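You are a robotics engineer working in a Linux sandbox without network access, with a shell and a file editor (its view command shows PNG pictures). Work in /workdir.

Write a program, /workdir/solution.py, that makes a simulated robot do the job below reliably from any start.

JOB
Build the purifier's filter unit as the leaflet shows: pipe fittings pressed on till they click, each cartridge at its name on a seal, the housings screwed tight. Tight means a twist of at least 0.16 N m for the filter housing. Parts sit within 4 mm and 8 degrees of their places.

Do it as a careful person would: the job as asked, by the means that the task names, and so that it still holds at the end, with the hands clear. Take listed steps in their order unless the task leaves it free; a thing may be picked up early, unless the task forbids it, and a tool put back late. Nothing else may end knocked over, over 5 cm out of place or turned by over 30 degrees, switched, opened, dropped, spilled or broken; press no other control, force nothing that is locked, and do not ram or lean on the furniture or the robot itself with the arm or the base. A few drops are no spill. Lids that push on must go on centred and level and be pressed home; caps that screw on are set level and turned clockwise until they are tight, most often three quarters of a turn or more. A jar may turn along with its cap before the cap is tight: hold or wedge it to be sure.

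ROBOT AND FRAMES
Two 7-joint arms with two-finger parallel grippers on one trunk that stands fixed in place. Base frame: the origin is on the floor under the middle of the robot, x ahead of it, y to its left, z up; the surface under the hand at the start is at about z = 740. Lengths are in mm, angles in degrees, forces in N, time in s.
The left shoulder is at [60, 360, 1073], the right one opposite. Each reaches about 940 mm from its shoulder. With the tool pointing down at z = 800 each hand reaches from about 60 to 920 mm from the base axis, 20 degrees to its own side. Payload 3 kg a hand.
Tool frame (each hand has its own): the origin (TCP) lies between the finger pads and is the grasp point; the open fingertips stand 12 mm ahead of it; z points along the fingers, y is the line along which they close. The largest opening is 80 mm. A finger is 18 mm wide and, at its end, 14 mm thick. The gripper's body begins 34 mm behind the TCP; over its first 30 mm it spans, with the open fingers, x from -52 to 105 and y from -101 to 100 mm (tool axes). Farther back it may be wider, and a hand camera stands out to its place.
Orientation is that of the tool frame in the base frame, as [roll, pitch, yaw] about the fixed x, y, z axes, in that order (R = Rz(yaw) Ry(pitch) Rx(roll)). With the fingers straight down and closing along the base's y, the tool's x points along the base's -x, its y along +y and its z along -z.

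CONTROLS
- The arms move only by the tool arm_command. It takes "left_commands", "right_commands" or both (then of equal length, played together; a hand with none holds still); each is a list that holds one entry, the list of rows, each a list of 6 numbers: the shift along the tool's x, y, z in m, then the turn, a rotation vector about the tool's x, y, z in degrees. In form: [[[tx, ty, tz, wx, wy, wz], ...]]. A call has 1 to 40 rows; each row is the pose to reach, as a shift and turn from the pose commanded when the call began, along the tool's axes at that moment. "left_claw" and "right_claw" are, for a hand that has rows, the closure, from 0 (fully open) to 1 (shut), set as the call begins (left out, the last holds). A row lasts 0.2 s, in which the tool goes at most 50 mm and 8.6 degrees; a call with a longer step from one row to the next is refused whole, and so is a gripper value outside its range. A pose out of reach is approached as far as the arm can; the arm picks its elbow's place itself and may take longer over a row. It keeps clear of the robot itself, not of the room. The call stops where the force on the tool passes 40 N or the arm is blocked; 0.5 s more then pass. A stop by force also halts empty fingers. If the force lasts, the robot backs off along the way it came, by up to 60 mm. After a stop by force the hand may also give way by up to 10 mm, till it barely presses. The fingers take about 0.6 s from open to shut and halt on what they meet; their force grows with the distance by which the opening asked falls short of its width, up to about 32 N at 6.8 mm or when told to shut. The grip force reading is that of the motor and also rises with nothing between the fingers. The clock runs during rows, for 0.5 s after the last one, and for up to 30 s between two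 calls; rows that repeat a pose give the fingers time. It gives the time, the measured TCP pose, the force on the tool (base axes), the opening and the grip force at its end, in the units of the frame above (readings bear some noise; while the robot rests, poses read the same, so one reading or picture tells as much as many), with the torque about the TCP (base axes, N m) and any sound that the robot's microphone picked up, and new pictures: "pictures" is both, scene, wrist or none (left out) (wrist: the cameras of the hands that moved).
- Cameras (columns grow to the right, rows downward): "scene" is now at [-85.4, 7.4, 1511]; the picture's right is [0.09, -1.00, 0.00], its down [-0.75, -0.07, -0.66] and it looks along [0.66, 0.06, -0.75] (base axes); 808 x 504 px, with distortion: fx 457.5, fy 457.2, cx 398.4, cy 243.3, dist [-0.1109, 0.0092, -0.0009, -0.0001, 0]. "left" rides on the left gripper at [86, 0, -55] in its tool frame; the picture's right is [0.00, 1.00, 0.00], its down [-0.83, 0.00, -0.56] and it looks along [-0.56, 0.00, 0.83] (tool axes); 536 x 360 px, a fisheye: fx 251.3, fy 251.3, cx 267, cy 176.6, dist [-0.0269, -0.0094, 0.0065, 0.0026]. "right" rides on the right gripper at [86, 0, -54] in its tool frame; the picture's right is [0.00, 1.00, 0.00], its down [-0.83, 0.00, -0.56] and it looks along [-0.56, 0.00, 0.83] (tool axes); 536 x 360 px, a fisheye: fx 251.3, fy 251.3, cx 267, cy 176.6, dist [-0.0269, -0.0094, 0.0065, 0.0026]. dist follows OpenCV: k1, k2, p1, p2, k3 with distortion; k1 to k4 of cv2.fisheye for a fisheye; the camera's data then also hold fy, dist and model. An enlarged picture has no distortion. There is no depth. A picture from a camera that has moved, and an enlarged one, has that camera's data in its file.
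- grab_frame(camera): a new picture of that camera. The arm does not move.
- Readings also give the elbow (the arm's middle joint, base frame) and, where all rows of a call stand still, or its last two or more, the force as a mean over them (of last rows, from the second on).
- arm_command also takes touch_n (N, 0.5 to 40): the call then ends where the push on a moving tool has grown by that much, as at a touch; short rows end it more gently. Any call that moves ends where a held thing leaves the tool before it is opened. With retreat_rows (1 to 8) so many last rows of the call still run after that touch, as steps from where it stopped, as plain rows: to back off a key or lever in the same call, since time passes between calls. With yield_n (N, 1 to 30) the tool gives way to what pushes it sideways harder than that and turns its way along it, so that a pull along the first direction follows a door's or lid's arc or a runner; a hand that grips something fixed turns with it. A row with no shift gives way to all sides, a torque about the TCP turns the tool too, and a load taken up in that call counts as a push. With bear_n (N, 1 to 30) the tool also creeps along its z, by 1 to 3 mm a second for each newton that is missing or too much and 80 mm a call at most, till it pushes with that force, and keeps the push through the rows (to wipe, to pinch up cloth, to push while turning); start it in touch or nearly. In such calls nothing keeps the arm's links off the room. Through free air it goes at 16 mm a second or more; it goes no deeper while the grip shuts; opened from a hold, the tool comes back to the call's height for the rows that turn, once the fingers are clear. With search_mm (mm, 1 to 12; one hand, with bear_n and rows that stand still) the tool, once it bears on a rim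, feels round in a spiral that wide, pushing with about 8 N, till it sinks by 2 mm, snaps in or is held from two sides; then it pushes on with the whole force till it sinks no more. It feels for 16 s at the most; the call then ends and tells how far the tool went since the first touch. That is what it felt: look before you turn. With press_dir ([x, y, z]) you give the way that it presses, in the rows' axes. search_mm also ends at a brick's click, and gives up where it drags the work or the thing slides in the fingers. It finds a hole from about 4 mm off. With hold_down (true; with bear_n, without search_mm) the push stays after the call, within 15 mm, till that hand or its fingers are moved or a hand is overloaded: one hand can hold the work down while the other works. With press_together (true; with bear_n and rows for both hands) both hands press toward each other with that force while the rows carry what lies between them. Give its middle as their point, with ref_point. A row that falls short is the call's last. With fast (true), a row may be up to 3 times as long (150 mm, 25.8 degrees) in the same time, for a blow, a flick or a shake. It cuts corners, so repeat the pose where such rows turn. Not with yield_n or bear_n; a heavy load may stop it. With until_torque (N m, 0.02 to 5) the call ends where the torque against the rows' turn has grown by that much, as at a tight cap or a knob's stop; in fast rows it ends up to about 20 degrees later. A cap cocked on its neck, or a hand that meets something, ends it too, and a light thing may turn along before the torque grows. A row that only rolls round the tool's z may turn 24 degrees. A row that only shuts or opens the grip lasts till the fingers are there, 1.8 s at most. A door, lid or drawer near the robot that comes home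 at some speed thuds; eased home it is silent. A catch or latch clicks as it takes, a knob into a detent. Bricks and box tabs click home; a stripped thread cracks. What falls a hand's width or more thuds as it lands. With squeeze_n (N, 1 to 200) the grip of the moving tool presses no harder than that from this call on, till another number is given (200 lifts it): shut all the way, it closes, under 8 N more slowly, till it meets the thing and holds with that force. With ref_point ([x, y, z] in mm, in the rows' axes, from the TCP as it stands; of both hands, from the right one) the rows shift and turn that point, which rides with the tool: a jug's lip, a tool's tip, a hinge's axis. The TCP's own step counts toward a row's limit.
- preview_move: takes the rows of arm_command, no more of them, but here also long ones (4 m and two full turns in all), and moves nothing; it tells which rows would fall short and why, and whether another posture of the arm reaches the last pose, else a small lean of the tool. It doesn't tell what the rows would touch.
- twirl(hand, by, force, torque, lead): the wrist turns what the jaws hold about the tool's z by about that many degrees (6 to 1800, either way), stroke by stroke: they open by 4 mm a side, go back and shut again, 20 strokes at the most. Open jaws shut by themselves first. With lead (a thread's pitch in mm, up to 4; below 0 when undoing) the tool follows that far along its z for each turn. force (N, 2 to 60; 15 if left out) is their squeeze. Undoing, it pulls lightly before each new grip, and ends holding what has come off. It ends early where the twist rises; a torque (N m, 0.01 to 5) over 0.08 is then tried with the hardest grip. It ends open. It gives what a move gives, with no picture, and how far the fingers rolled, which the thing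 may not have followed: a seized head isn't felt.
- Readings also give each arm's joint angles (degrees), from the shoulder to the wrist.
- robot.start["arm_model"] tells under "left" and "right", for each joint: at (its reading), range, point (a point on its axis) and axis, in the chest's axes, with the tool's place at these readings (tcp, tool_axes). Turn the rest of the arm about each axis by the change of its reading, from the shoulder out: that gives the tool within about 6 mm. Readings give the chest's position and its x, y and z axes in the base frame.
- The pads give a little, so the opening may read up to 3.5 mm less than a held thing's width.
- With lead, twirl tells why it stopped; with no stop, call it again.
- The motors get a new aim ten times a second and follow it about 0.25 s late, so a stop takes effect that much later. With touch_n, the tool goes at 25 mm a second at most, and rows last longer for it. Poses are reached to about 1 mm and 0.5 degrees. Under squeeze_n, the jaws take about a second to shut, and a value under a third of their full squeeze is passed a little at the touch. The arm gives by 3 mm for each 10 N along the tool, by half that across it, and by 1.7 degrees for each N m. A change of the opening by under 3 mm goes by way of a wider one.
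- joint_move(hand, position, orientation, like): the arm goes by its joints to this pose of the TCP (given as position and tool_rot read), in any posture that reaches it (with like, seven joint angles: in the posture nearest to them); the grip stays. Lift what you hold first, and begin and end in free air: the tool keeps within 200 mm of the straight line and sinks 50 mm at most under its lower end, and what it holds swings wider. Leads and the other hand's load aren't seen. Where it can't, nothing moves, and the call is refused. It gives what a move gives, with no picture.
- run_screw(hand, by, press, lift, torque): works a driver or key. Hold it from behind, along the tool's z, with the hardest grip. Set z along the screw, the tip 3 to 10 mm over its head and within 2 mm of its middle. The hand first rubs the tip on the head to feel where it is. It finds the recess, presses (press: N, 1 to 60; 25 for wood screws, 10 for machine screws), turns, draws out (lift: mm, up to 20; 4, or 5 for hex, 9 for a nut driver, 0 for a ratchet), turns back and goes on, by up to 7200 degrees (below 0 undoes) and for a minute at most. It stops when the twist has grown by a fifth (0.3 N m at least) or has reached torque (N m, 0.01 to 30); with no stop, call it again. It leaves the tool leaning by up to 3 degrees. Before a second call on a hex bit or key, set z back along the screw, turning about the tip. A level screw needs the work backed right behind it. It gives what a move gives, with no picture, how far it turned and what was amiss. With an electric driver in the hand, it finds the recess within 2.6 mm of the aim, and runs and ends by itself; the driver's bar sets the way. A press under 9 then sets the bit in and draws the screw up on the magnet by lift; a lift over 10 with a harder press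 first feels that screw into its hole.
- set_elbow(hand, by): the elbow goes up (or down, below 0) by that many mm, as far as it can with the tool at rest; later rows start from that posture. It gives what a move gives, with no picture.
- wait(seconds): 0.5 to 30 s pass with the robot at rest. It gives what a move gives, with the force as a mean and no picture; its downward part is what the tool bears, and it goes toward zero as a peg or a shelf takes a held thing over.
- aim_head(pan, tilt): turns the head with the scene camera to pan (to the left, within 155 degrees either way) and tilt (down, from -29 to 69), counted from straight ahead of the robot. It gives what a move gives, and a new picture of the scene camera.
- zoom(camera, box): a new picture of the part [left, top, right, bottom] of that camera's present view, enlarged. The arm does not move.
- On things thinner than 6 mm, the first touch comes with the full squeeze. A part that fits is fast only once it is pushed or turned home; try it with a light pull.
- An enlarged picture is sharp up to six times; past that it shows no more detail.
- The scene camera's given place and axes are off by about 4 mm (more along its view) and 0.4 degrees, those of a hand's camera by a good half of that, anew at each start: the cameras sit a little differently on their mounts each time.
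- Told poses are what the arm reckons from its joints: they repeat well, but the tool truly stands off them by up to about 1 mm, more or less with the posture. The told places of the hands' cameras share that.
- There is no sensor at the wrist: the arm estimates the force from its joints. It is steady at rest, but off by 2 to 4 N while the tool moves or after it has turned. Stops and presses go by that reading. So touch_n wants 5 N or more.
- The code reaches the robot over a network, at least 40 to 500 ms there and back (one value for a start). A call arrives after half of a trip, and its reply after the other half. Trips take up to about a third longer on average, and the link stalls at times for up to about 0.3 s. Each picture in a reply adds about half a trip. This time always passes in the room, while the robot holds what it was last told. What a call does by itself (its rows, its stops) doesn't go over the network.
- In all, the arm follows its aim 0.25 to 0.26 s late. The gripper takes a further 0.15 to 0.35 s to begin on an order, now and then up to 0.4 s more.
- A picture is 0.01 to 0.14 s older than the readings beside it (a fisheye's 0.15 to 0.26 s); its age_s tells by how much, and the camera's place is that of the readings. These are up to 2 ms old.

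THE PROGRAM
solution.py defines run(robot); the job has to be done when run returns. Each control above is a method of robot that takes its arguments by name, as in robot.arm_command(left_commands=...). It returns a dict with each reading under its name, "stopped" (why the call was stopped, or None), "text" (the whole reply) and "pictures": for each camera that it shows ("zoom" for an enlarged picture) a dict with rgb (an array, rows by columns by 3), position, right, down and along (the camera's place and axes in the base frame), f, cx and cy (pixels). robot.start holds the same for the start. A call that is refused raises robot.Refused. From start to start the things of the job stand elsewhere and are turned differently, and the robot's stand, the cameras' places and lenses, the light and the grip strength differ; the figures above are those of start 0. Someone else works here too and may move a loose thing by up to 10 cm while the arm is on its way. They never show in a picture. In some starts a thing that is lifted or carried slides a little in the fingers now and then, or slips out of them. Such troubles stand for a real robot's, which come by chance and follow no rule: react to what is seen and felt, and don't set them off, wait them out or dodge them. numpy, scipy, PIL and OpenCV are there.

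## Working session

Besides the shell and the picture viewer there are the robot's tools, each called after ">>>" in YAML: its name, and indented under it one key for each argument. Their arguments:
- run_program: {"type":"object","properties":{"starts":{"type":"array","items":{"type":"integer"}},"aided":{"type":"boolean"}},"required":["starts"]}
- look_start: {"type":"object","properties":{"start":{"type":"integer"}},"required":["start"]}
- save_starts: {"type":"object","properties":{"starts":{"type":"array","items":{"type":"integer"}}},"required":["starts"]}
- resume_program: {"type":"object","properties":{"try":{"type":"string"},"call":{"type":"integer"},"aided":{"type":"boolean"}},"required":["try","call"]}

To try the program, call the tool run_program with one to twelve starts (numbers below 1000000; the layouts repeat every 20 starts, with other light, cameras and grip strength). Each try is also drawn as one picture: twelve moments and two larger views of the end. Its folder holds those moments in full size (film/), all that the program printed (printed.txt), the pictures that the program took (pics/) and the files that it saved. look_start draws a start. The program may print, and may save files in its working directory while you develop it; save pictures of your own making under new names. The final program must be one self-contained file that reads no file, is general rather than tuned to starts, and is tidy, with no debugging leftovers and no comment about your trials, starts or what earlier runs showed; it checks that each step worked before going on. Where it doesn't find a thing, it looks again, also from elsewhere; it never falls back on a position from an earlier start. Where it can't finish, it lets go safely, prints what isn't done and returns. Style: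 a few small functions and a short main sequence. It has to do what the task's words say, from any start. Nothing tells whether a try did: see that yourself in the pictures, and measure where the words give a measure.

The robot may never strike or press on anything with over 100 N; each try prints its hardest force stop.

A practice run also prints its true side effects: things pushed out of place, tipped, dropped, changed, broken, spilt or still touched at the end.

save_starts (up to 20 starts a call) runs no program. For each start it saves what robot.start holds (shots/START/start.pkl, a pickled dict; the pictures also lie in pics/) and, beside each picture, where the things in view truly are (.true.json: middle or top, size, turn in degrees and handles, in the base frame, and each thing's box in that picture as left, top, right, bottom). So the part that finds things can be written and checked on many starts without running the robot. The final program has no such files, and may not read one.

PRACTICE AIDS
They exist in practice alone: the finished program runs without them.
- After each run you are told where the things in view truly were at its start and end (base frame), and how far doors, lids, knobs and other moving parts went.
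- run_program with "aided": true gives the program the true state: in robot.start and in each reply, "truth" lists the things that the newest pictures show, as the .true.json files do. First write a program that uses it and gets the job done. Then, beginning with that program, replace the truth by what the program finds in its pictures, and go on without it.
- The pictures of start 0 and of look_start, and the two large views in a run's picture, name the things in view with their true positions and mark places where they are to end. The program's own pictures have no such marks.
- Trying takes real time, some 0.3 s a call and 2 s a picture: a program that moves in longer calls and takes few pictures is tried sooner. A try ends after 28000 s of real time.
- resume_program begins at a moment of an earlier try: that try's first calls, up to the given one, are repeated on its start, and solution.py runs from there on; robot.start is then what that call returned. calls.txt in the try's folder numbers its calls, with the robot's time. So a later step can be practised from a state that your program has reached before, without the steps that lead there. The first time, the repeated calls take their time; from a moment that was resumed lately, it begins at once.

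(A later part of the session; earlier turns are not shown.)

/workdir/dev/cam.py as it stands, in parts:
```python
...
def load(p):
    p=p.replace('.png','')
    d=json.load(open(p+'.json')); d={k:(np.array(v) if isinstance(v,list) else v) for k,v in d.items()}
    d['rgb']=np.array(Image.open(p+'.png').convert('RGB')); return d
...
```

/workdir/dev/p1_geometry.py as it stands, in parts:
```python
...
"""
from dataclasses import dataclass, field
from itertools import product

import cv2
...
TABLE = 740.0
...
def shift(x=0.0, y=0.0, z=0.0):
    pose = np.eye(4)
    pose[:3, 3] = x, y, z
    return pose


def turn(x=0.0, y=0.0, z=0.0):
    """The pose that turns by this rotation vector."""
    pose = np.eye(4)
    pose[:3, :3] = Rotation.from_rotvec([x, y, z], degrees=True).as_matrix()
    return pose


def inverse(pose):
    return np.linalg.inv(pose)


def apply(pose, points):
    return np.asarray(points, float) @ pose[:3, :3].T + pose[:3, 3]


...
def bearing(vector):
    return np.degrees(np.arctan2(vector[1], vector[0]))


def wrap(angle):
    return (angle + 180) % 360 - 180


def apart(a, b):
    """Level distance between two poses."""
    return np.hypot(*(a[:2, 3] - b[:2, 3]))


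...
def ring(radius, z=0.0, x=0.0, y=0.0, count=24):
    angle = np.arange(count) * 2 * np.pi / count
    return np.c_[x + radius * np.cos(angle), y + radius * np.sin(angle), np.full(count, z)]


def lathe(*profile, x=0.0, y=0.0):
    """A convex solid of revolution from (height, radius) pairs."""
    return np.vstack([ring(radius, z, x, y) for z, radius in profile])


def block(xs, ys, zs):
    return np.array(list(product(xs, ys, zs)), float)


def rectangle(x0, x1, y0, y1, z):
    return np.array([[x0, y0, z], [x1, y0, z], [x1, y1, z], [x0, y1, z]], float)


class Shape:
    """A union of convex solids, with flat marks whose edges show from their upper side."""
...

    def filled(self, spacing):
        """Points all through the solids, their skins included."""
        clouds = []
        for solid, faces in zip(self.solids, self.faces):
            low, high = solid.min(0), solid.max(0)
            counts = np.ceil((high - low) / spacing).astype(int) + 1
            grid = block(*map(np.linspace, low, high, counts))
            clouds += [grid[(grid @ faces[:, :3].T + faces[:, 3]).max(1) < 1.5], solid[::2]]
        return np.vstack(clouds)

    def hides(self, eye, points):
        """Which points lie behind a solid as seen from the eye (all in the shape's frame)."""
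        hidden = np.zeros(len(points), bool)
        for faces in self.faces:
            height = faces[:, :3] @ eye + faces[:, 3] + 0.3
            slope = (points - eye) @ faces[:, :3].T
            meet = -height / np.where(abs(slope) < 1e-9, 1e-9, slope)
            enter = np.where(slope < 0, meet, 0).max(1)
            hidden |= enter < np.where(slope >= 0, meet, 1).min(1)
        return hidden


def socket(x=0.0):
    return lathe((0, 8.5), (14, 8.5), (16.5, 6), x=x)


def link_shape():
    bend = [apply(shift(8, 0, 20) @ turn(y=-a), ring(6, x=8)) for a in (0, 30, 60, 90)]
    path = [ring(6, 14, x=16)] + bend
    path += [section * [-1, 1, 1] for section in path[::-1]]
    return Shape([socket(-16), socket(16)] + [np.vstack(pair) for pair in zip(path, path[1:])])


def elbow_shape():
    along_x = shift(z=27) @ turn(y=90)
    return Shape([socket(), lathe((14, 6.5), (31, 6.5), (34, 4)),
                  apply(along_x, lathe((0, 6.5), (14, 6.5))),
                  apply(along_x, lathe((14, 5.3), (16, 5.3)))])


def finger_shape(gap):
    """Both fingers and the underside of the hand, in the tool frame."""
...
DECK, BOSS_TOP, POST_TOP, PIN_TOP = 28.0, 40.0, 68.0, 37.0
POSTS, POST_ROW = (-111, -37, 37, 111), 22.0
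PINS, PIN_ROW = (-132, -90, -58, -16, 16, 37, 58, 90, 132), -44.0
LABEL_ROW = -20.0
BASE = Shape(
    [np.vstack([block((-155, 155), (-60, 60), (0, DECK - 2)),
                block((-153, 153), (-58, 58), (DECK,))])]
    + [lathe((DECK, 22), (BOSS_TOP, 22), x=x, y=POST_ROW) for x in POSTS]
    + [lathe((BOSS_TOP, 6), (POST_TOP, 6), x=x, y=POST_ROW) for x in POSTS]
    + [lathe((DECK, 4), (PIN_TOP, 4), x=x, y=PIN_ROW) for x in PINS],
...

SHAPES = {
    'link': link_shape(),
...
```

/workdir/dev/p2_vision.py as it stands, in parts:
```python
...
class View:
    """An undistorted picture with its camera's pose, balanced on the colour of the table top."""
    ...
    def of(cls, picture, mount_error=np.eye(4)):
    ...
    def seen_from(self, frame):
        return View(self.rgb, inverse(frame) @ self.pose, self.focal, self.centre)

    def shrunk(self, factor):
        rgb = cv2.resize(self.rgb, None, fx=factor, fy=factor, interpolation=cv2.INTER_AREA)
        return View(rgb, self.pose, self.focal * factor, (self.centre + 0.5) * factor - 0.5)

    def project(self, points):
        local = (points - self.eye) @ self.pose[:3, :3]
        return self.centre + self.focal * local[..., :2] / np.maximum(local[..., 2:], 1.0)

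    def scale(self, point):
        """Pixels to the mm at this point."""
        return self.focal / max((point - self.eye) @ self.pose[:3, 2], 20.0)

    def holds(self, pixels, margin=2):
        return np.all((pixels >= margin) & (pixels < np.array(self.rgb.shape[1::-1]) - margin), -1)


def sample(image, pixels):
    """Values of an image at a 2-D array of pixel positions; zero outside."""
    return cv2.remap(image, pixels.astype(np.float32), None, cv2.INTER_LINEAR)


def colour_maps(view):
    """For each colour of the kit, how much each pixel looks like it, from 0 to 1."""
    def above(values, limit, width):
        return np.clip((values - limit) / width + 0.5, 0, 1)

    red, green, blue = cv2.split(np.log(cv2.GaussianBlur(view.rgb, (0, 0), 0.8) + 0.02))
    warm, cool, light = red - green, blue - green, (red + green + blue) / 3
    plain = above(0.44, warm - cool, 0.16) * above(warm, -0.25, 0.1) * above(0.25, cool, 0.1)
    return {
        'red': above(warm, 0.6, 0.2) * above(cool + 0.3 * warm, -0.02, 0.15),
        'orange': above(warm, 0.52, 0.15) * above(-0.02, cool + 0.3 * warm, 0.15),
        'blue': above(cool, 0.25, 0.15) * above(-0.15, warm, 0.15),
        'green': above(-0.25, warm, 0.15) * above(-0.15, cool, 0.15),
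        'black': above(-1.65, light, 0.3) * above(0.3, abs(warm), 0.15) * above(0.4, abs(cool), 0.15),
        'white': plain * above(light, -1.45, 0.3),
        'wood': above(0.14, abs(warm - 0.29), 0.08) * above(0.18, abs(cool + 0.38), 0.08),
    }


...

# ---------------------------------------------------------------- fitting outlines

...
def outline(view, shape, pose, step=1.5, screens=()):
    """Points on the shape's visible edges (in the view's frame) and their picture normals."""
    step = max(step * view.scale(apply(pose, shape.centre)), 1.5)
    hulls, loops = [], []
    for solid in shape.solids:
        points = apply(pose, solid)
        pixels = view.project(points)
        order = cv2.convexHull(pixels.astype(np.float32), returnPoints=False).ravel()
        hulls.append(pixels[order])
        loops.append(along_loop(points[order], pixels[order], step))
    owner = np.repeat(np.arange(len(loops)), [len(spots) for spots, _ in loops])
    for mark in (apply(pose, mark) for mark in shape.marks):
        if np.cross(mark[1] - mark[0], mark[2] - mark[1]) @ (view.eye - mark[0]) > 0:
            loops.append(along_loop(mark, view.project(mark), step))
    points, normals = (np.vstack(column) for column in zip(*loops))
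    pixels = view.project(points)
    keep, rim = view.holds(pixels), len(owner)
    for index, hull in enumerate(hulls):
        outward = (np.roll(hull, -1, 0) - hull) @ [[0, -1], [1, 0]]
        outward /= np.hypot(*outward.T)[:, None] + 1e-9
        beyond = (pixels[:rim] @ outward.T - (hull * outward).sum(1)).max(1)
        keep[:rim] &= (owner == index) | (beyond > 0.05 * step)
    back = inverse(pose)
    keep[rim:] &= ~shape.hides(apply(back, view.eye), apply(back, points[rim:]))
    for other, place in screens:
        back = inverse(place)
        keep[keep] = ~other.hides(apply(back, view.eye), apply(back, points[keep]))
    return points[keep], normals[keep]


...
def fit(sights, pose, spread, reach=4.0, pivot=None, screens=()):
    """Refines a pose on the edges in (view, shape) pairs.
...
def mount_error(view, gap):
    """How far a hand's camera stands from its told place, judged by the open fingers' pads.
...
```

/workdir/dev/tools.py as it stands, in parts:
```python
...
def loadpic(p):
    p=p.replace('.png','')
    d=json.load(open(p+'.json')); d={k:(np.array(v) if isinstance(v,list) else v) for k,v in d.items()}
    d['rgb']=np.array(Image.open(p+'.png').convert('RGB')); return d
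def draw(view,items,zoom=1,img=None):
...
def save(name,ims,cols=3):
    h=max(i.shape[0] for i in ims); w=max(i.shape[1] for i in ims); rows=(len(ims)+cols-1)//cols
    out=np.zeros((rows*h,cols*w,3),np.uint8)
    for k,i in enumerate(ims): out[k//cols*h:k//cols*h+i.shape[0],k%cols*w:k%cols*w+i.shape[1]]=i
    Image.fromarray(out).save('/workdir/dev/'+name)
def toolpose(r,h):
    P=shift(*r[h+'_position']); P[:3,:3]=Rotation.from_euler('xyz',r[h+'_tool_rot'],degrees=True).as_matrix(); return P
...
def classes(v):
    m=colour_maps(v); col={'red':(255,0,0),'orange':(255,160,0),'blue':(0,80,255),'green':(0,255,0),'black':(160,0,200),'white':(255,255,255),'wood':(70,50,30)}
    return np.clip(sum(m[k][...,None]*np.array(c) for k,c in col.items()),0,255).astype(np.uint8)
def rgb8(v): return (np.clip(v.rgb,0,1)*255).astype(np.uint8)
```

View /workdir/dev/a.png

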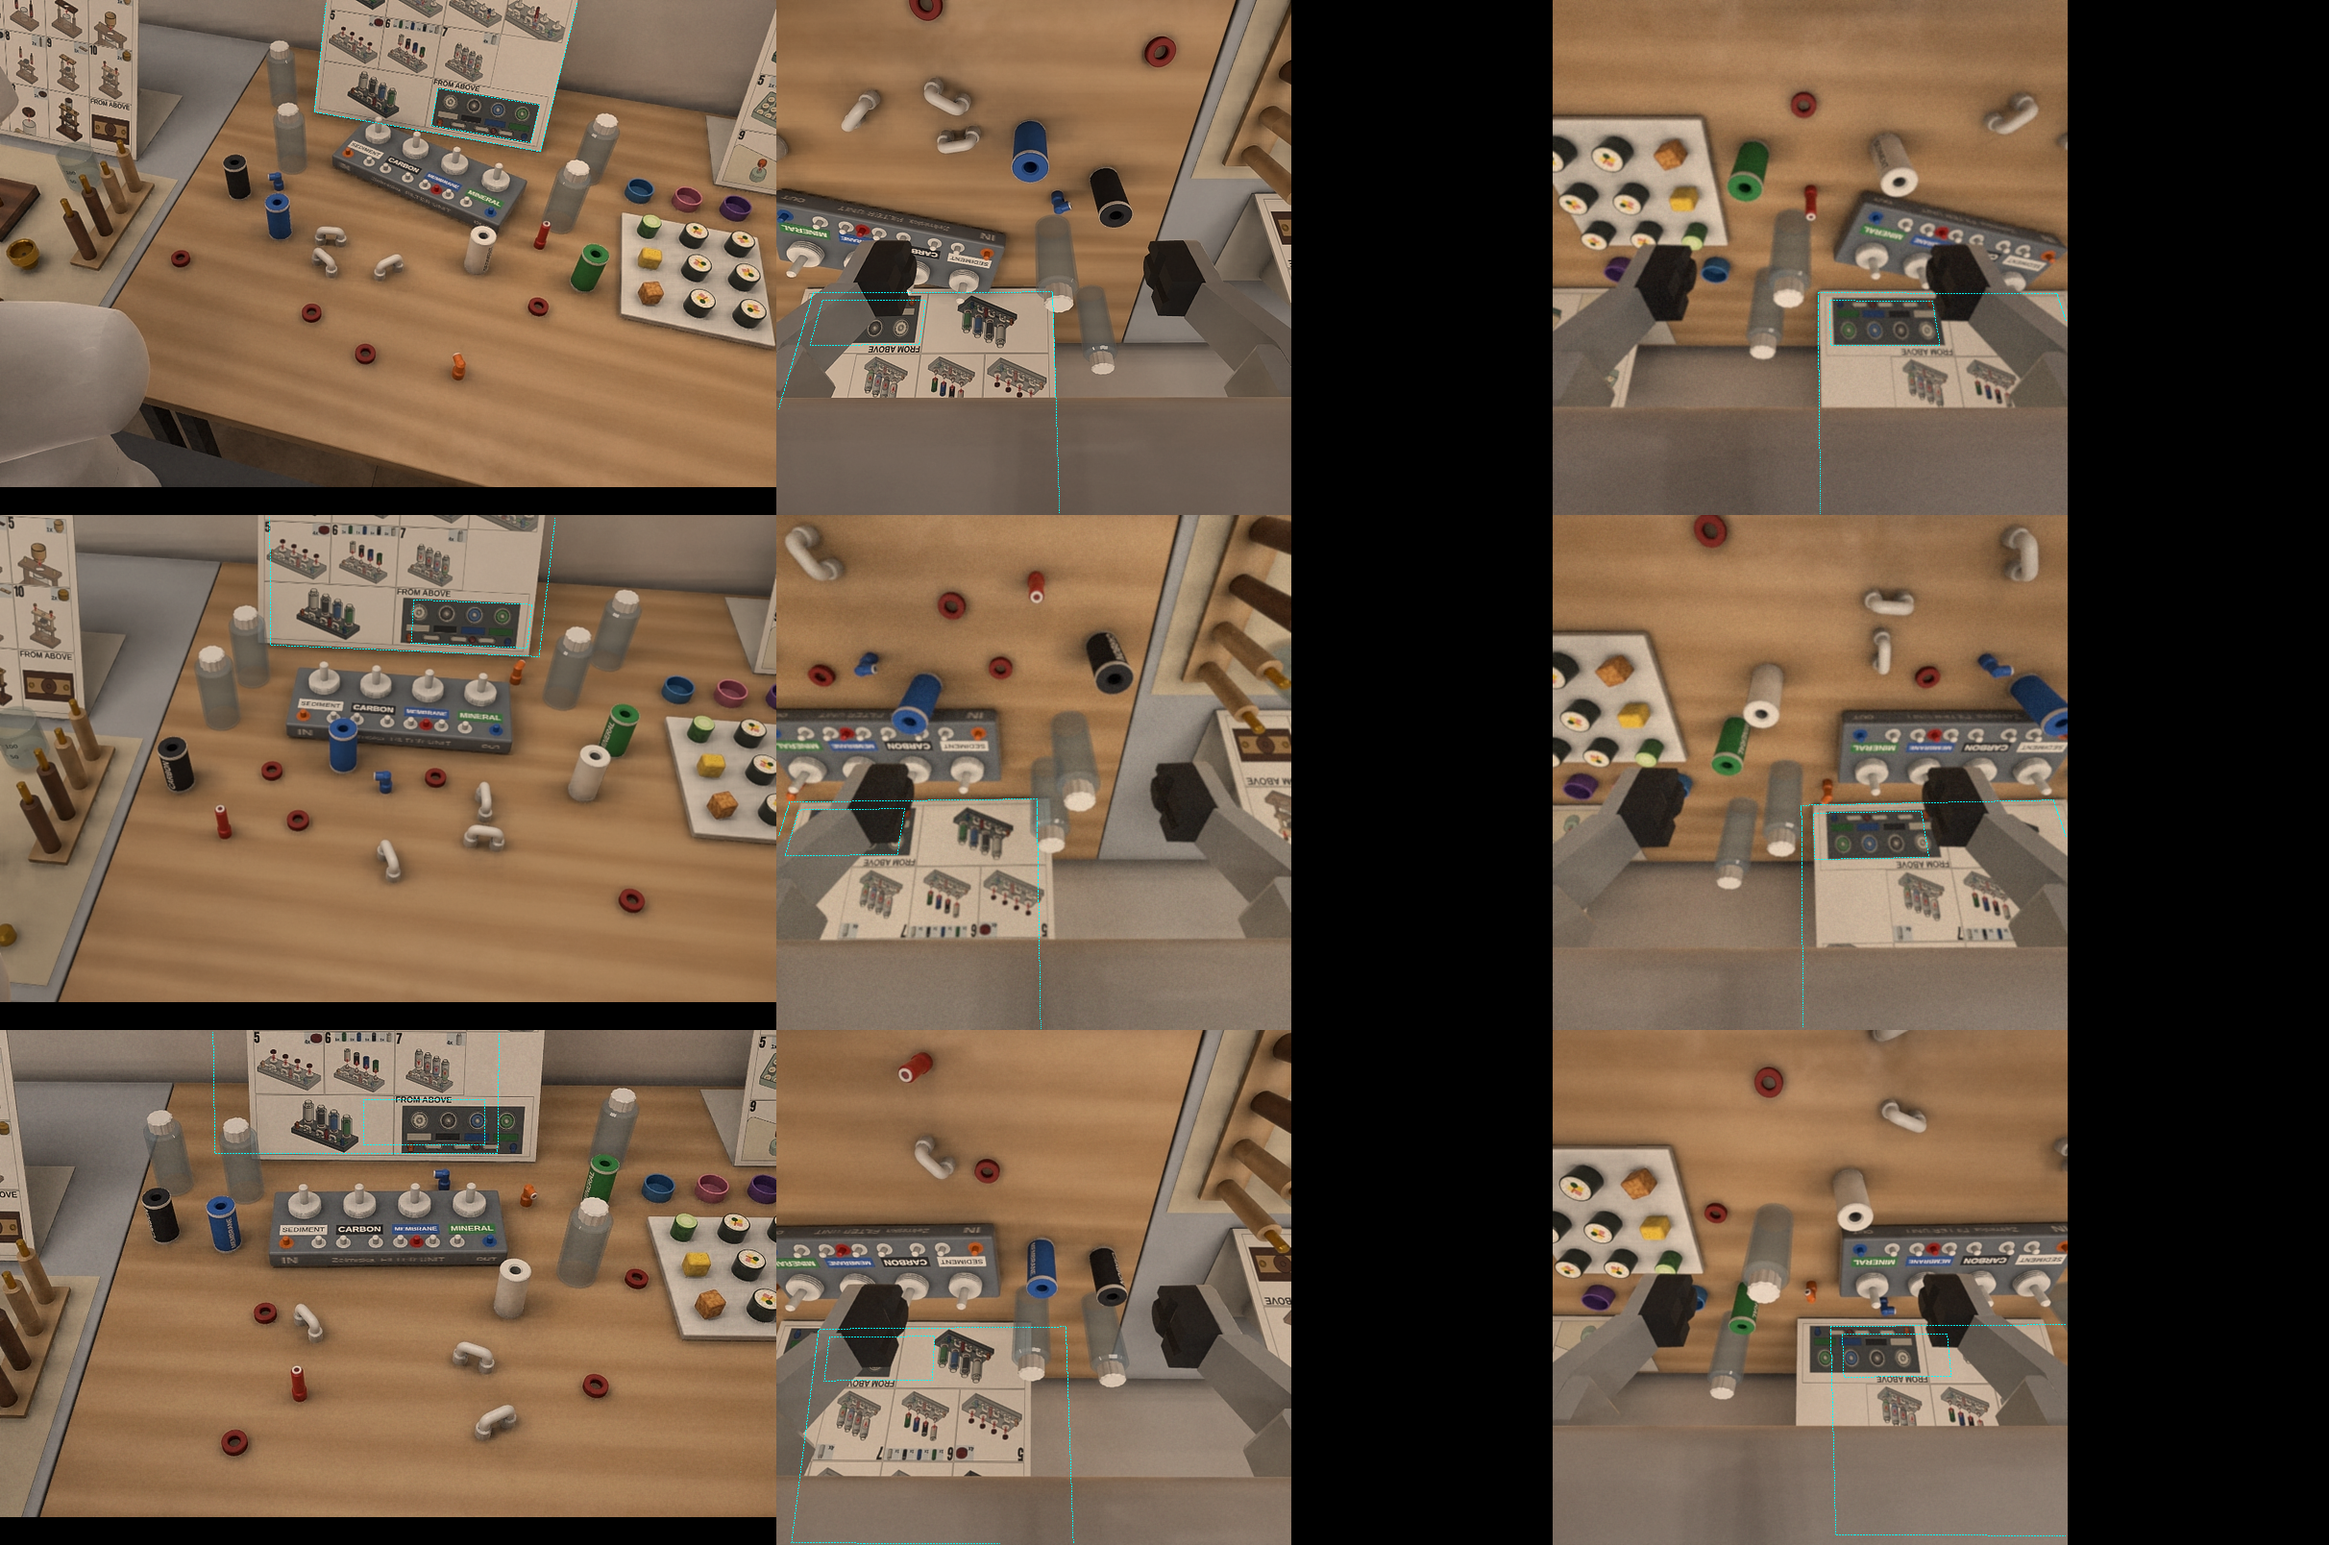

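```bash
cd /workdir; python3 - <<'E'
s=open('dev/p1_geometry.py').read()
s=s.replace("from dataclasses import dataclass, field\n","from dataclasses import dataclass\nfrom functools import cached_property\n")
a=s.index('    def filled'); b=s.index('    def hides')
s=s[:a]+'''    def depth(self, points):
        """How far each point lies inside the shape; below zero outside."""
        return np.max([-(points @ faces[:, :3].T + faces[:, 3]).max(1) for faces in self.faces], 0)

    def grid(self, spacing):
        low, high = self.corners.min(0), self.corners.max(0)
        return block(*map(np.linspace, low, high, np.ceil((high - low) / spacing).astype(int) + 1))

    @cached_property
    def core(self):
        """A few points well inside, where the picture must show the thing's colour."""
        points = self.grid(self.radius / 12)
        depth = self.depth(points)
        points = points[depth > min(3, depth.max() - 0.01)]
        return np.random.default_rng(0).permutation(points)[:60]

    @cached_property
    def skin(self):
        """Points on and just under the surface, for telling how near other things come."""
        spacing = np.clip(self.radius / 8, 4, 12)
        points = self.grid(spacing)
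        depth = self.depth(points)
        return np.vstack([points[(depth > -1) & (depth < spacing)], self.corners[::3]])

'''+s[b:]
a=s.index('SHAPES = {')
s=s[:a]+'''LEAFLET = Shape([apply(turn(y=28), block((0, 2), (-210, 210), (0, 297)))],
                [apply(turn(y=-62), rectangle(12.5, 79, -190, -11, 0))])
CARTRIDGE = Shape([lathe((0, 17), (1, 18), (71, 18), (72, 17))])
ELBOW = elbow_shape()


@dataclass(eq=False)
class Kind:
    """A kind of part. Its period is the turn after which it looks the same, 0 for round ones."""
    name: str
    shape: Shape
    colour: str
    period: int
    grip_height: float
    grip_width: float
    seats: list


def on_pins(*places, yaw=0):
    return [shift(x, PIN_ROW, DECK) @ turn(z=yaw) for x in places]


def on_posts(height, places=POSTS):
    return [shift(x, POST_ROW, height) for x in places]


FITTINGS = [
    Kind('link pipe', link_shape(), 'white', 180, 28, 12, on_pins(-74, 0, 74)),
    Kind('orange elbow', ELBOW, 'orange', 360, 27, 13, on_pins(-132, yaw=-90)),
    Kind('blue elbow', ELBOW, 'blue', 360, 27, 13, on_pins(132, yaw=-90)),
    Kind('restrictor', Shape([socket(), lathe((14, 7), (52, 7), (55, 5.2)),
                              lathe((54, 5.2), (57, 5.2))]), 'red', 0, 46, 14, on_pins(37)),
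]
SEAL = Kind('seal', Shape([lathe((0, 13), (1, 14), (9, 14), (10, 13))]), 'red', 0, 13.5, 28,
            on_posts(BOSS_TOP))
CARTRIDGES = [
    Kind(name + ' cartridge', CARTRIDGE, colour, 0, 63, 36, on_posts(BOSS_TOP + 10, [x]))
    for name, colour, x in zip(('sediment', 'carbon', 'membrane', 'mineral'),
                               ('white', 'black', 'blue', 'green'), POSTS)]
HOUSING = Kind('housing', Shape([lathe((0, 26), (101, 26), (104, 23)), lathe((104, 16.5), (120, 16.5))],
                                [ring(16.3, 120)]), 'white', 0, 118.5, 33, on_posts(DECK))
KINDS = FITTINGS + [SEAL] + CARTRIDGES + [HOUSING]
'''
open('dev/p1_geometry.py','w').write(s)

s=open('dev/p2_vision.py').read()
a=s.index('def colour_maps'); b=s.index('# ---------------------------------------------------------------- fitting')
s=s[:a].rstrip()+'\n\n\n'+s[b:]
s=s.replace('''

def sample(image''','''
    def shows(self, colour, points):
        """How much the picture has this colour at each point of a 2-D array of points."""
        return sample(self.colours[colour], self.project(points))

    @cached_property
    def colours(self):
        """For each colour of the kit, how much each pixel looks like it, from 0 to 1."""
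        def above(values, limit, width):
            return np.clip((values - limit) / width + 0.5, 0, 1)

        red, green, blue = cv2.split(np.log(cv2.GaussianBlur(self.rgb, (0, 0), 0.8) + 0.02))
        warm, cool, light = red - green, blue - green, (red + green + blue) / 3
        plain = above(0.44, warm - cool, 0.16) * above(warm, -0.25, 0.1) * above(0.25, cool, 0.1)
        return {
            'red': above(warm, 0.6, 0.2) * above(cool + 0.6 * warm, -0.05, 0.2),
            'orange': above(warm, 0.52, 0.15) * above(-0.05, cool + 0.6 * warm, 0.2),
            'blue': above(cool, 0.25, 0.15) * above(-0.15, warm, 0.15),
            'green': above(-0.25, warm, 0.15) * above(-0.15, cool, 0.15),
            'black': above(-1.65, light, 0.3) * above(0.3, abs(warm), 0.15) * above(0.4, abs(cool), 0.15),
            'white': plain * above(light, -1.45, 0.3),
            'wood': above(0.14, abs(warm - 0.29), 0.08) * above(0.18, abs(cool + 0.38), 0.08),
        }

    @cached_property
    def edges(self):
        """Doubled-angle direction of the colour edges, of length 1 where they are strong."""
        logs = np.log(cv2.GaussianBlur(self.rgb, (0, 0), 0.9) + 0.08)
        dx, dy = (cv2.Sobel(logs, -1, *order, scale=1 / 8) for order in ((1, 0), (0, 1)))
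        xx, yy, xy = (cv2.GaussianBlur((a * b).sum(2), (0, 0), 0.7)
                      for a, b in ((dx, dx), (dy, dy), (dx, dy)))
        return np.dstack([xx - yy, 2 * xy]) / (xx + yy + 0.035 ** 2)[..., None]


def sample(image''')
s=s.replace('''    return cv2.remap(image, pixels.astype(np.float32), None, cv2.INTER_LINEAR)''','''    pieces = np.array_split(pixels.astype(np.float32), len(pixels) // 30000 + 1)
    return np.concatenate([cv2.remap(image, piece, None, cv2.INTER_LINEAR) for piece in pieces])


def unhidden(view, points, screens):
    """Which points are in the picture and not behind any of the (shape, pose) screens."""
    keep = view.holds(view.project(points))
    for shape, pose in screens:
        back = inverse(pose)
        keep[keep] = ~shape.hides(apply(back, view.eye), apply(back, points[keep]))
    return keep''')
s=s.replace('''    keep, rim = view.holds(pixels), len(owner)''','''    keep, rim = unhidden(view, points, screens), len(owner)''')
s=s.replace('''    back = inverse(pose)
    keep[rim:] &= ~shape.hides(apply(back, view.eye), apply(back, points[rim:]))
    for other, place in screens:
        back = inverse(place)
        keep[keep] = ~other.hides(apply(back, view.eye), apply(back, points[keep]))
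''','''    keep[rim:] &= unhidden(view, points[rim:], [(shape, pose)])
''')
open('dev/p2_vision.py','w').write(s)

s=open('dev/p1_geometry.py').read()
s=s.replace('''        hidden = np.zeros(len(points), bool)
        for faces in self.faces:
            height = faces[:, :3] @ eye + faces[:, 3] + 0.3
            slope = (points - eye) @ faces[:, :3].T
''','''        rays, hidden = points - eye, np.zeros(len(points), bool)
        miss = np.linalg.norm(np.cross(rays, self.centre - eye), axis=1)
        near = miss < self.radius * np.linalg.norm(rays, axis=1)
        for faces in self.faces if near.any() else ():
            height = faces[:, :3] @ eye + faces[:, 3] + 0.3
            slope = rays[near] @ faces[:, :3].T
''').replace("hidden |= enter <","hidden[near] |= enter <")
open('dev/p1_geometry.py','w').write(s)
E
sed -i 's/m=colour_maps(v)/m=v.colours/' dev/tools.py
cat > dev/p3_finding.py <<'E'


# ---------------------------------------------------------------- finding things

ON_TABLE = [6, 6, 0, 0, 0, 8]


def table_grid(middle, half, spacing):
    steps = np.arange(-half, half + 0.1, spacing)
    return block(middle[0] + steps, middle[1] + steps, [TABLE])


def coarse(view, point, scale=0.8):
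    """The view shrunk to no more than so many pixels a mm."""
    return view.shrunk(min(1.0, scale / view.scale(point)))


def likeness(view, shape, colour, pose, offsets=np.zeros((1, 3)), screens=()):
    """How well the picture shows the shape at the pose moved by each offset, from 0 to 1."""
    points, normals = outline(view, shape, pose, shape.radius / 12, screens)
    core = apply(pose, shape.core)
    core = core[unhidden(view, core, screens)]
    if len(points) < 8 or len(core) < 8:
        return np.zeros(len(offsets))
    doubled = np.c_[normals[:, 0] ** 2 - normals[:, 1] ** 2, 2 * normals.prod(1)]
    edges = (sample(view.edges, view.project(points + offsets[:, None])) * doubled).sum(2).mean(1)
    return edges * np.minimum(view.shows(colour, core + offsets[:, None]).mean(1) / 0.7, 1)


def in_sight(view, shape, pose, screens):
    return unhidden(view, apply(pose, shape.core), screens).mean()


def find_base(view, middle, screens=()):
    """The base's pose from its coloured labels and rings, or None."""
    view = coarse(view, middle, 1.2)
    marks = [(colour, block(x + np.linspace(-28, 28, 7), LABEL_ROW + np.array([-7, 0, 7]), [DECK]))
             for colour, x in (('blue', POSTS[2]), ('green', POSTS[3]))]
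    marks += [(colour, ring(6, DECK, x, PIN_ROW, 8))
              for colour, x in (('orange', -132), ('red', 37), ('blue', 132))]
    spots, tries = table_grid(middle, 400, 4), []
    for colour, label in marks[:2]:
        seeds = spots[view.shows(colour, spots[:, None] + [0, 0, DECK])[:, 0] > 0.4]
        for yaw in range(0, 360, 3) if len(seeds) else ():
            frame = turn(z=yaw) @ shift(*-label.mean(0)[:2])
            score = sum(np.minimum(view.shows(c, apply(frame, p) + seeds[:, None]).mean(1), 0.6)
                        for c, p in marks)
            tries.append((score.max(), shift(*seeds[score.argmax()]) @ frame))
    for _, pose in sorted(tries, key=lambda entry: -entry[0])[:6]:
        for reach in (10, 4):
            pose, support = fit([(view, BASE)], pose, ON_TABLE, reach, screens=screens)
        if support > 0.65:
            return pose
    return None


def find_leaflet(view, base):
    """The leaflet that stands behind the base."""
    view, offsets = coarse(view, base[:3, 3], 0.4), table_grid((0, 0), 130, 4) * [1, 1, 0]
    tries = []
    for yaw in range(-30, 31, 2):
        pose = shift(*base[:3, 3]) @ turn(z=yaw) @ shift(170)
        score = likeness(view, LEAFLET, 'white', pose, offsets)
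        tries.append((score.max(), shift(*offsets[score.argmax()]) @ pose))
    score, pose = max(tries, key=lambda entry: entry[0])
    return fit([(view, LEAFLET)], pose, ON_TABLE, 8)[0], score


def find_parts(view, kind, spots, screens, count):
    """The best (likeness, pose) pairs for parts of a kind standing at any of the table's spots."""
    shape, found = kind.shape, []
    small = coarse(view, spots.mean(0))
    spots = spots[small.shows(kind.colour, spots[:, None] + shape.core[:20]).mean(1) > 0.3]
    if len(spots):
        foot = ring(np.hypot(*shape.corners[:, :2].T).max() + 8, count=12)
        spots = spots[small.shows('wood', spots[:, None] + foot).mean(1) > 0.15]
        spots = spots[unhidden(small, spots + [0, 0, shape.top], screens)]
    scores, yaws = np.zeros(len(spots)), np.zeros(len(spots))
    tiles = np.unique(spots // 60, axis=0, return_inverse=True)[1].ravel()
    for tile, yaw in product(set(tiles), range(0, kind.period or 1, 15)):
        inside = tiles == tile
        middle = spots[inside].mean(0)
        score = likeness(small, shape, kind.colour, shift(*middle) @ turn(z=yaw), spots[inside] - middle)
        yaws[inside] = np.where(score > scores[inside], yaw, yaws[inside])
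        scores[inside] = np.maximum(score, scores[inside])
    while len(found) < count and scores.max(initial=0) > 0.2:
        best = scores.argmax()
        found.append(refine(view, kind, shift(*spots[best]) @ turn(z=yaws[best]), screens))
        scores[np.linalg.norm(spots - spots[best], axis=1) < 16] = 0
    return found


def refine(view, kind, pose, screens, reach=3.0):
    """Fits a standing part near this pose; returns its likeness and its pose."""
    spread = [4, 4, 0, 0, 0, 12 if kind.period else 0]
    pose = fit([(view, kind.shape)], pose, spread, reach, screens=screens)[0]
    score = likeness(coarse(view, pose[:3, 3]), kind.shape, kind.colour, pose, screens=screens)[0]
    return score * min(1.0, in_sight(view, kind.shape, pose, screens) / 0.5), pose
E
cat >> dev/tools.py <<'E'
def survey_views(d):
    Z=sorted(glob.glob(d+'/pics/*zoom.png')); T,log=pickle.load(open(d+'/log.pkl','rb')); log=dict(log)
    V=[(View.of(loadpic(Z[0])),[])]
    for k,h in enumerate(('left','right')):
        tp=toolpose(log['open '+h],h); v=View.of(loadpic(Z[3+k])); e=mount_error(v.seen_from(tp),80)
        v.pose[:3,3]+=tp[:3,:3]@e; V.append((v,[(finger_shape(80),tp)]))
    return T,V
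E
cat > dev/t7.py <<'E'
for f in ('p1_geometry','p2_vision','p3_finding','tools'): exec(open(f'/workdir/dev/{f}.py').read())
for d in sorted(glob.glob('/workdir/runs/006_*')):
    T,V=survey_views(d); tb=T[0]; out=d[-7:]
    for v,S in V:
        t=time.time(); B=find_base(v,np.array([700,50,740.]),S)
        if B is None: out+=' none'; continue
        out+=' | %s %.1f q%.2f'%((B[:2,3]-tb['centre'][:2]).round(1),wrap(bearing(B[:,0])-tb['yaw']),fit([(v,BASE)],B,ON_TABLE,screens=S)[1])
        if not S: L,q=find_leaflet(v,B); out+=' L %s %.1f %.2f'%((L-B)[:2,3].round(),bearing(L[:,0]),q)
    print(out,round(time.time()-t,1))
E
python3 dev/t7.py
```

```text
_start0 | [ 1.9 -1.7] -1.1 q0.89 L [  16. -216.] -29.1 0.00 | [ 2.1 -0. ] 0.1 q0.86 | [ 1.1 -0.6] -0.5 q0.85 0.4
_start1 | [3.2 2.2] 0.5 q0.92 L [  20. -215.] -30.0 0.00 | [ 1.9 -0.3] -0.0 q0.93 | [0.9 0.2] 0.3 q0.90 0.3
start10 | [11.7 -1.5] -1.1 q0.88 L [34. 48.] -28.4 0.29 | [-0.5 -1.3] -0.8 q0.91 | [2.  2.6] -1.0 q0.79 0.3
start12 | [-6.2 -4.2] -0.8 q0.92 L [  19. -215.] -29.1 0.00 | [1.2 0.5] -0.4 q0.85 | [-0.8  0.5] -0.6 q0.87 0.3
start13 | [-6.   0.9] 0.3 q0.93 L [  16. -213.] -30.4 0.00 | [ 3.7 -0.8] 0.2 q0.91 | [3.1 0. ] 0.0 q0.90 0.3
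start14 | [-2.   2.2] -1.0 q0.95 L [  21. -216.] -28.8 0.00 | [ 3.9 -1.7] -0.8 q0.89 | [ 2.2 -0. ] -0.7 q0.91 0.3
start16 | [4.5 6.7] -0.3 q0.88 L [  20. -217.] -30.4 0.00 | [ 6.6 -1.2] 0.2 q0.94 | [-0.1 -1.1] 0.5 q0.86 0.3
start17 | [9.3 3.3] 0.1 q0.93 L [  19. -211.] -31.3 0.00 none none 0.8
start18 | [ 0.6 -3.1] -0.3 q0.90 L [  19. -217.] -29.3 0.00 | [-0.  -0.3] -0.2 q0.86 none 0.9
_start3 | [13.7  8.5] -0.6 q0.93 L [  15. -211.] -29.9 0.00 none | [3.5 2. ] -0.5 q0.96 0.4
_start5 | [ 3.9 -3.5] -0.4 q0.92 L [  19. -211.] -32.3 0.00 | [ 4.1 -1.5] -0.4 q0.92 | [4.7 0.3] -0.4 q0.93 0.4
_start9 | [-4.2  1.8] 0.8 q0.83 L [  18. -216.] -30.5 0.00 | [ 3.  -1.3] 0.6 q0.91 | [ 1.9 -2. ] -0.0 q0.89 0.4
```

```bash
cd /workdir; sed -i 's/block((0, 2), (-210, 210), (0, 297))/block((0, 14), (-210, 210), (0, 297))/' dev/p1_geometry.py
cat > dev/p4_world.py <<'E'


# ---------------------------------------------------------------- what stands where

@dataclass(eq=False)
class Part:
    kind: Kind
    pose: np.ndarray
    seat: np.ndarray = None


def overlap(shape, pose, other, place):
    """How deep the first shape reaches into the other; below zero if they stand apart."""
    centres = apply(pose, shape.centre) - apply(place, other.centre)
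    if np.linalg.norm(centres) > shape.radius + other.radius + 30:
        return -30.0
    return other.depth(apply(inverse(place) @ pose, shape.skin)).max()


class World:
    """The base, the leaflet and the parts, as they were last seen."""

    def __init__(self, base, leaflet):
        self.base, self.leaflet, self.parts = base, leaflet, []

    def things(self, *but):
        return [(BASE, self.base), (LEAFLET, self.leaflet)] + [
            (part.kind.shape, part.pose) for part in self.parts if part not in but]

    def missing(self):
        return [kind for kind in KINDS
                if sum(part.kind is kind for part in self.parts) < len(kind.seats)]

    def discover(self, view, screens, middle=None, half=440):
        """Adds those of the missing parts that this view shows."""
        spots = table_grid(self.base[:3, 3] if middle is None else middle, half, 2.5)
        spots = spots[BASE.depth(apply(inverse(self.base), spots + [0, 0, 10])) < -8]
        for enough in (0.6, 0.45):
            known = self.things() + screens
            found = [(score, Part(kind, pose)) for kind in self.missing()
                     for score, pose in find_parts(view, kind, spots, known, len(kind.seats) + 3)]
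            for score, part in sorted(found, key=lambda entry: -entry[0]):
                shape, pose = part.kind.shape, part.pose
                if (score > enough and part.kind in self.missing()
                        and in_sight(view, shape, pose, self.things() + screens) > 0.3
                        and max(overlap(shape, pose, *thing) for thing in self.things()) < 1):
                    self.parts.append(part)
                    part.score = score
                else: self.rej = getattr(self,'rej',[]) + [(round(score,2), part.kind.name)] * (not any(apart(p.pose,pose)<10 for p in self.parts))
E
cat > dev/t8.py <<'E'
for f in ('p1_geometry','p2_vision','p3_finding','p4_world','tools'): exec(open(f'/workdir/dev/{f}.py').read())
ims=[]
for d in sorted(glob.glob('/workdir/runs/006_*'))[int(sys.argv[1])::2]:
    T,V=survey_views(d); t=time.time(); v=V[0][0]
    B=find_base(v,np.array([700,50,740.])); v.pose[:2,3]+=np.array(T[0]['centre'][:2])-B[:2,3]; B[:2,3]=T[0]['centre'][:2]
    L,q=find_leaflet(v,B); W=World(B,L); W.discover(v,[])
    err=[]
    for p in W.parts:
        c=[np.hypot(*(p.pose[:2,3]-x['centre'][:2])) for x in T if p.kind.name.split()[0] in x['name']]
        if c: err.append(min(c))
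    print(d[-7:],'L',(L-B)[:2,3].round(),round(bearing(L[:,0]),1),round(q,2),'missing',[k.name for k in W.missing()],'err',np.sort(err)[-3:],'low',[(round(float(p.score),2),p.kind.name) for p in sorted(W.parts,key=lambda p:p.score)[:3]],'rej',[(float(a),b) for a,b in sorted(W.rej)[::-1][:2]],round(time.time()-t))
    ims.append(draw(v,W.things()))
save(sys.argv[2],ims[:4],2)
E
python3 dev/t8.py 0 a.png & python3 dev/t8.py 1 b.png; wait
```

```text
_start0 L [145.  17.] 0.9 0.92 missing [] err [6.44 6.8  7.03] low [(0.62, 'link pipe'), (0.64, 'link pipe'), (0.65, 'link pipe')] rej [(0.51, 'sediment cartridge'), (0.48, 'carbon cartridge')] 10
start10 L [123.  29.] -0.1 0.92 missing [] err [4.41 4.55 5.39] low [(0.59, 'link pipe'), (0.6, 'link pipe'), (0.61, 'housing')] rej [(0.61, 'seal'), (0.6, 'housing')] 13
start13 L [105.  37.] -0.6 0.9 missing [] err [3.3  3.75 5.2 ] low [(0.62, 'link pipe'), (0.64, 'link pipe'), (0.64, 'restrictor')] rej [(0.59, 'mineral cartridge'), (0.56, 'sediment cartridge')] 11
start16 L [135.   6.] -0.1 0.87 missing [] err [4.32 4.95 5.52] low [(0.61, 'housing'), (0.63, 'link pipe'), (0.64, 'housing')] rej [(0.48, 'sediment cartridge'), (0.46, 'mineral cartridge')] 9
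start18 L [111.  -9.] 6.1 0.92 missing [] err [ 9.82 10.46 11.56] low [(0.49, 'link pipe'), (0.61, 'mineral cartridge'), (0.66, 'link pipe')] rej [(0.56, 'housing'), (0.55, 'carbon cartridge')] 13
_start5 L [167. -11.] -0.9 0.88 missing ['blue elbow'] err [3.41 4.17 9.01] low [(0.6, 'link pipe'), (0.61, 'link pipe'), (0.61, 'housing')] rej [(0.59, 'housing'), (0.54, 'link pipe')] 12
_start1 L [155.  -9.] 0.6 0.9 missing [] err [5.52 6.59 6.9 ] low [(0.54, 'link pipe'), (0.63, 'link pipe'), (0.64, 'mineral cartridge')] rej [(0.58, 'mineral cartridge'), (0.54, 'sediment cartridge')] 13
start12 L [143.  48.] -2.5 0.9 missing ['link pipe'] err [3.85 4.17 4.55] low [(0.57, 'link pipe'), (0.61, 'link pipe'), (0.61, 'housing')] rej [(0.58, 'link pipe'), (0.57, 'link pipe')] 12
start14 L [144. -13.] 1.2 0.92 missing ['blue elbow'] err [3.48 3.58 3.79] low [(0.62, 'link pipe'), (0.64, 'link pipe'), (0.65, 'link pipe')] rej [(0.54, 'housing'), (0.5, 'sediment cartridge')] 11
start17 L [141. -10.] 0.1 0.93 missing [] err [5.39 8.37 9.95] low [(0.62, 'housing'), (0.63, 'link pipe'), (0.72, 'housing')] rej [(0.59, 'housing'), (0.49, 'membrane cartridge')] 11
_start3 L [149.   3.] 1.2 0.88 missing ['blue elbow'] err [5.86 6.04 9.76] low [(0.54, 'link pipe'), (0.54, 'link pipe'), (0.62, 'housing')] rej [(0.61, 'link pipe'), (0.55, 'blue elbow')] 12
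_start9 L [156. -36.] 2.1 0.88 missing [] err [ 6.91  6.97 12.27] low [(0.57, 'link pipe'), (0.58, 'link pipe'), (0.61, 'link pipe')] rej [(0.58, 'link pipe'), (0.57, 'link pipe')] 12
```

View /workdir/dev/b.png

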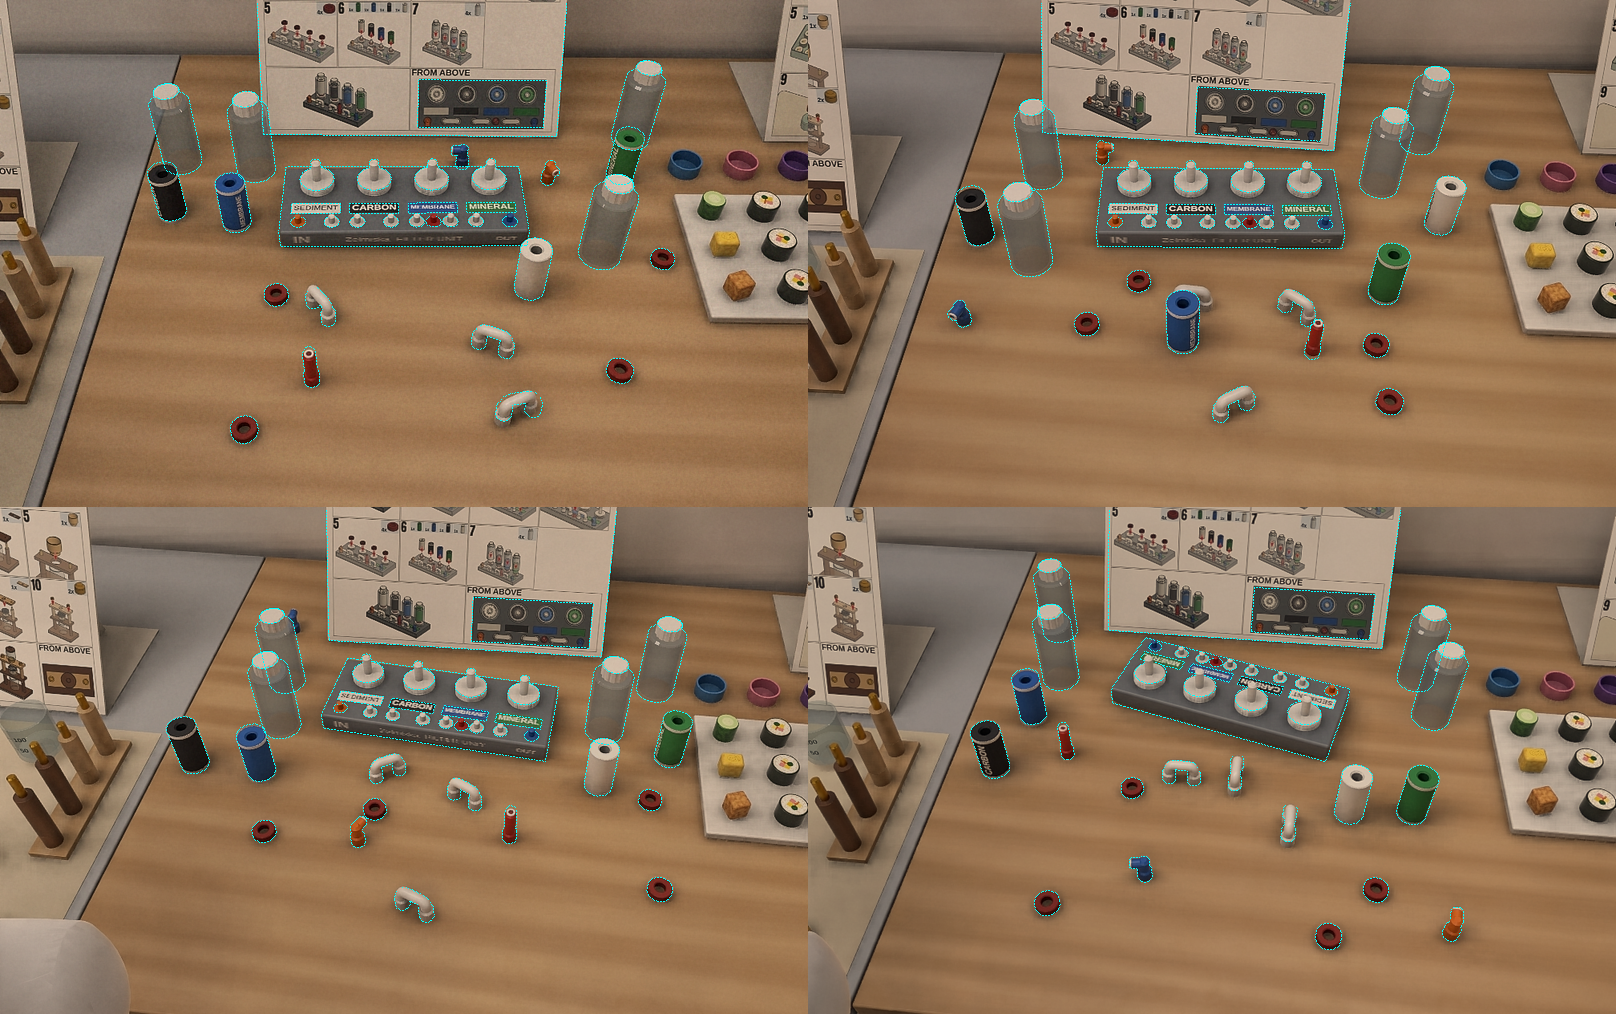

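```bash
cd /workdir; cat >> dev/tools.py <<'E'
def mounts(s):
    d=f'/workdir/runs/006_start{s}'; Z=sorted(glob.glob(d+'/pics/*zoom.png')); T,log=pickle.load(open(d+'/log.pkl','rb')); log=dict(log); out={}
    for k,h in enumerate(('left','right')):
        v=View.of(loadpic(Z[3+k])).seen_from(toolpose(log['open '+h],h)); out[h]=shift(*(mount_error(v,80)@v.pose[:3,:3]))
    return T,out
def crop(v,items,P,size=400,half=40):
    c=v.project(P); h=half*v.scale(P); k=size/2/h
    M=np.array([[k,0,size/2-k*c[0]],[0,k,size/2-k*c[1]]]); w=View(cv2.warpAffine(v.rgb,M,(size,size),flags=cv2.INTER_CUBIC),v.pose,v.focal*k,M@np.r_[v.centre,1])
    return draw(w,items)
K={k.name.split()[0]:k for k in KINDS}
E
cat > dev/t9.py <<'E'
for f in ('p1_geometry','p2_vision','p3_finding','p4_world','tools'): exec(open(f'/workdir/dev/{f}.py').read())
T,M=mounts(0); ims=[]
for n,h,k,xy in (('022','left','link',(528,-103)),('028','left','link',(426,12)),('033','left','blue',(543,24)),('039','left','restrictor',(451,218)),('045','left','housing',(653,265)),('050','left','carbon',(527,293)),('007','right','seal',(405,-273)),('010','right','seal',(405,-273))):
    v=View.of(loadpic(f'runs/004_start0/pics/{n}_zoom'),M[h]); kind=K[k]
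    if k=='link': xy=min((t['centre'][:2] for t in T if 'link' in t['name']),key=lambda c:np.hypot(*(v.project(np.r_[c,760.])-268)))
    f=find_parts(v,kind,table_grid(xy,15,2.5),[],1)
    if not f: print(n,'none'); ims.append(rgb8(v)[:400,:400]); continue
    q,P=f[0]; print(n,k,q,P[:2,3]-xy,bearing(P[:,0]),[t['yaw'] for t in T if t['centre'][:2]==list(xy)],v.scale(P[:3,3]))
    ims.append(crop(v,[(kind.shape,P)],apply(P,kind.shape.centre),400,kind.shape.radius*1.1))
save('a.png',ims,4)
E
python3 dev/t9.py
```

```text
022 link 0.5963719856687628 [-0.05 -0.71] 23.766985517390328 [24.0] 6.238180786818061
028 link 0.5635929968591886 [0.36 0.2 ] 85.53753541378566 [-95.0] 6.41870018581267
033 blue 0.825509678814421 [ 2.46 -0.05] 101.77529052716385 [] 6.446920916275638
039 restrictor 0.7800750404330234 [-7.08  0.63] 8.79188662829251e-09 [] 6.042344689400443
045 housing 0.6596451467218326 [-1.97 -0.56] 2.839431088526979e-08 [-149.0] 2.0468688553569754
050 none
007 none
010 none
```

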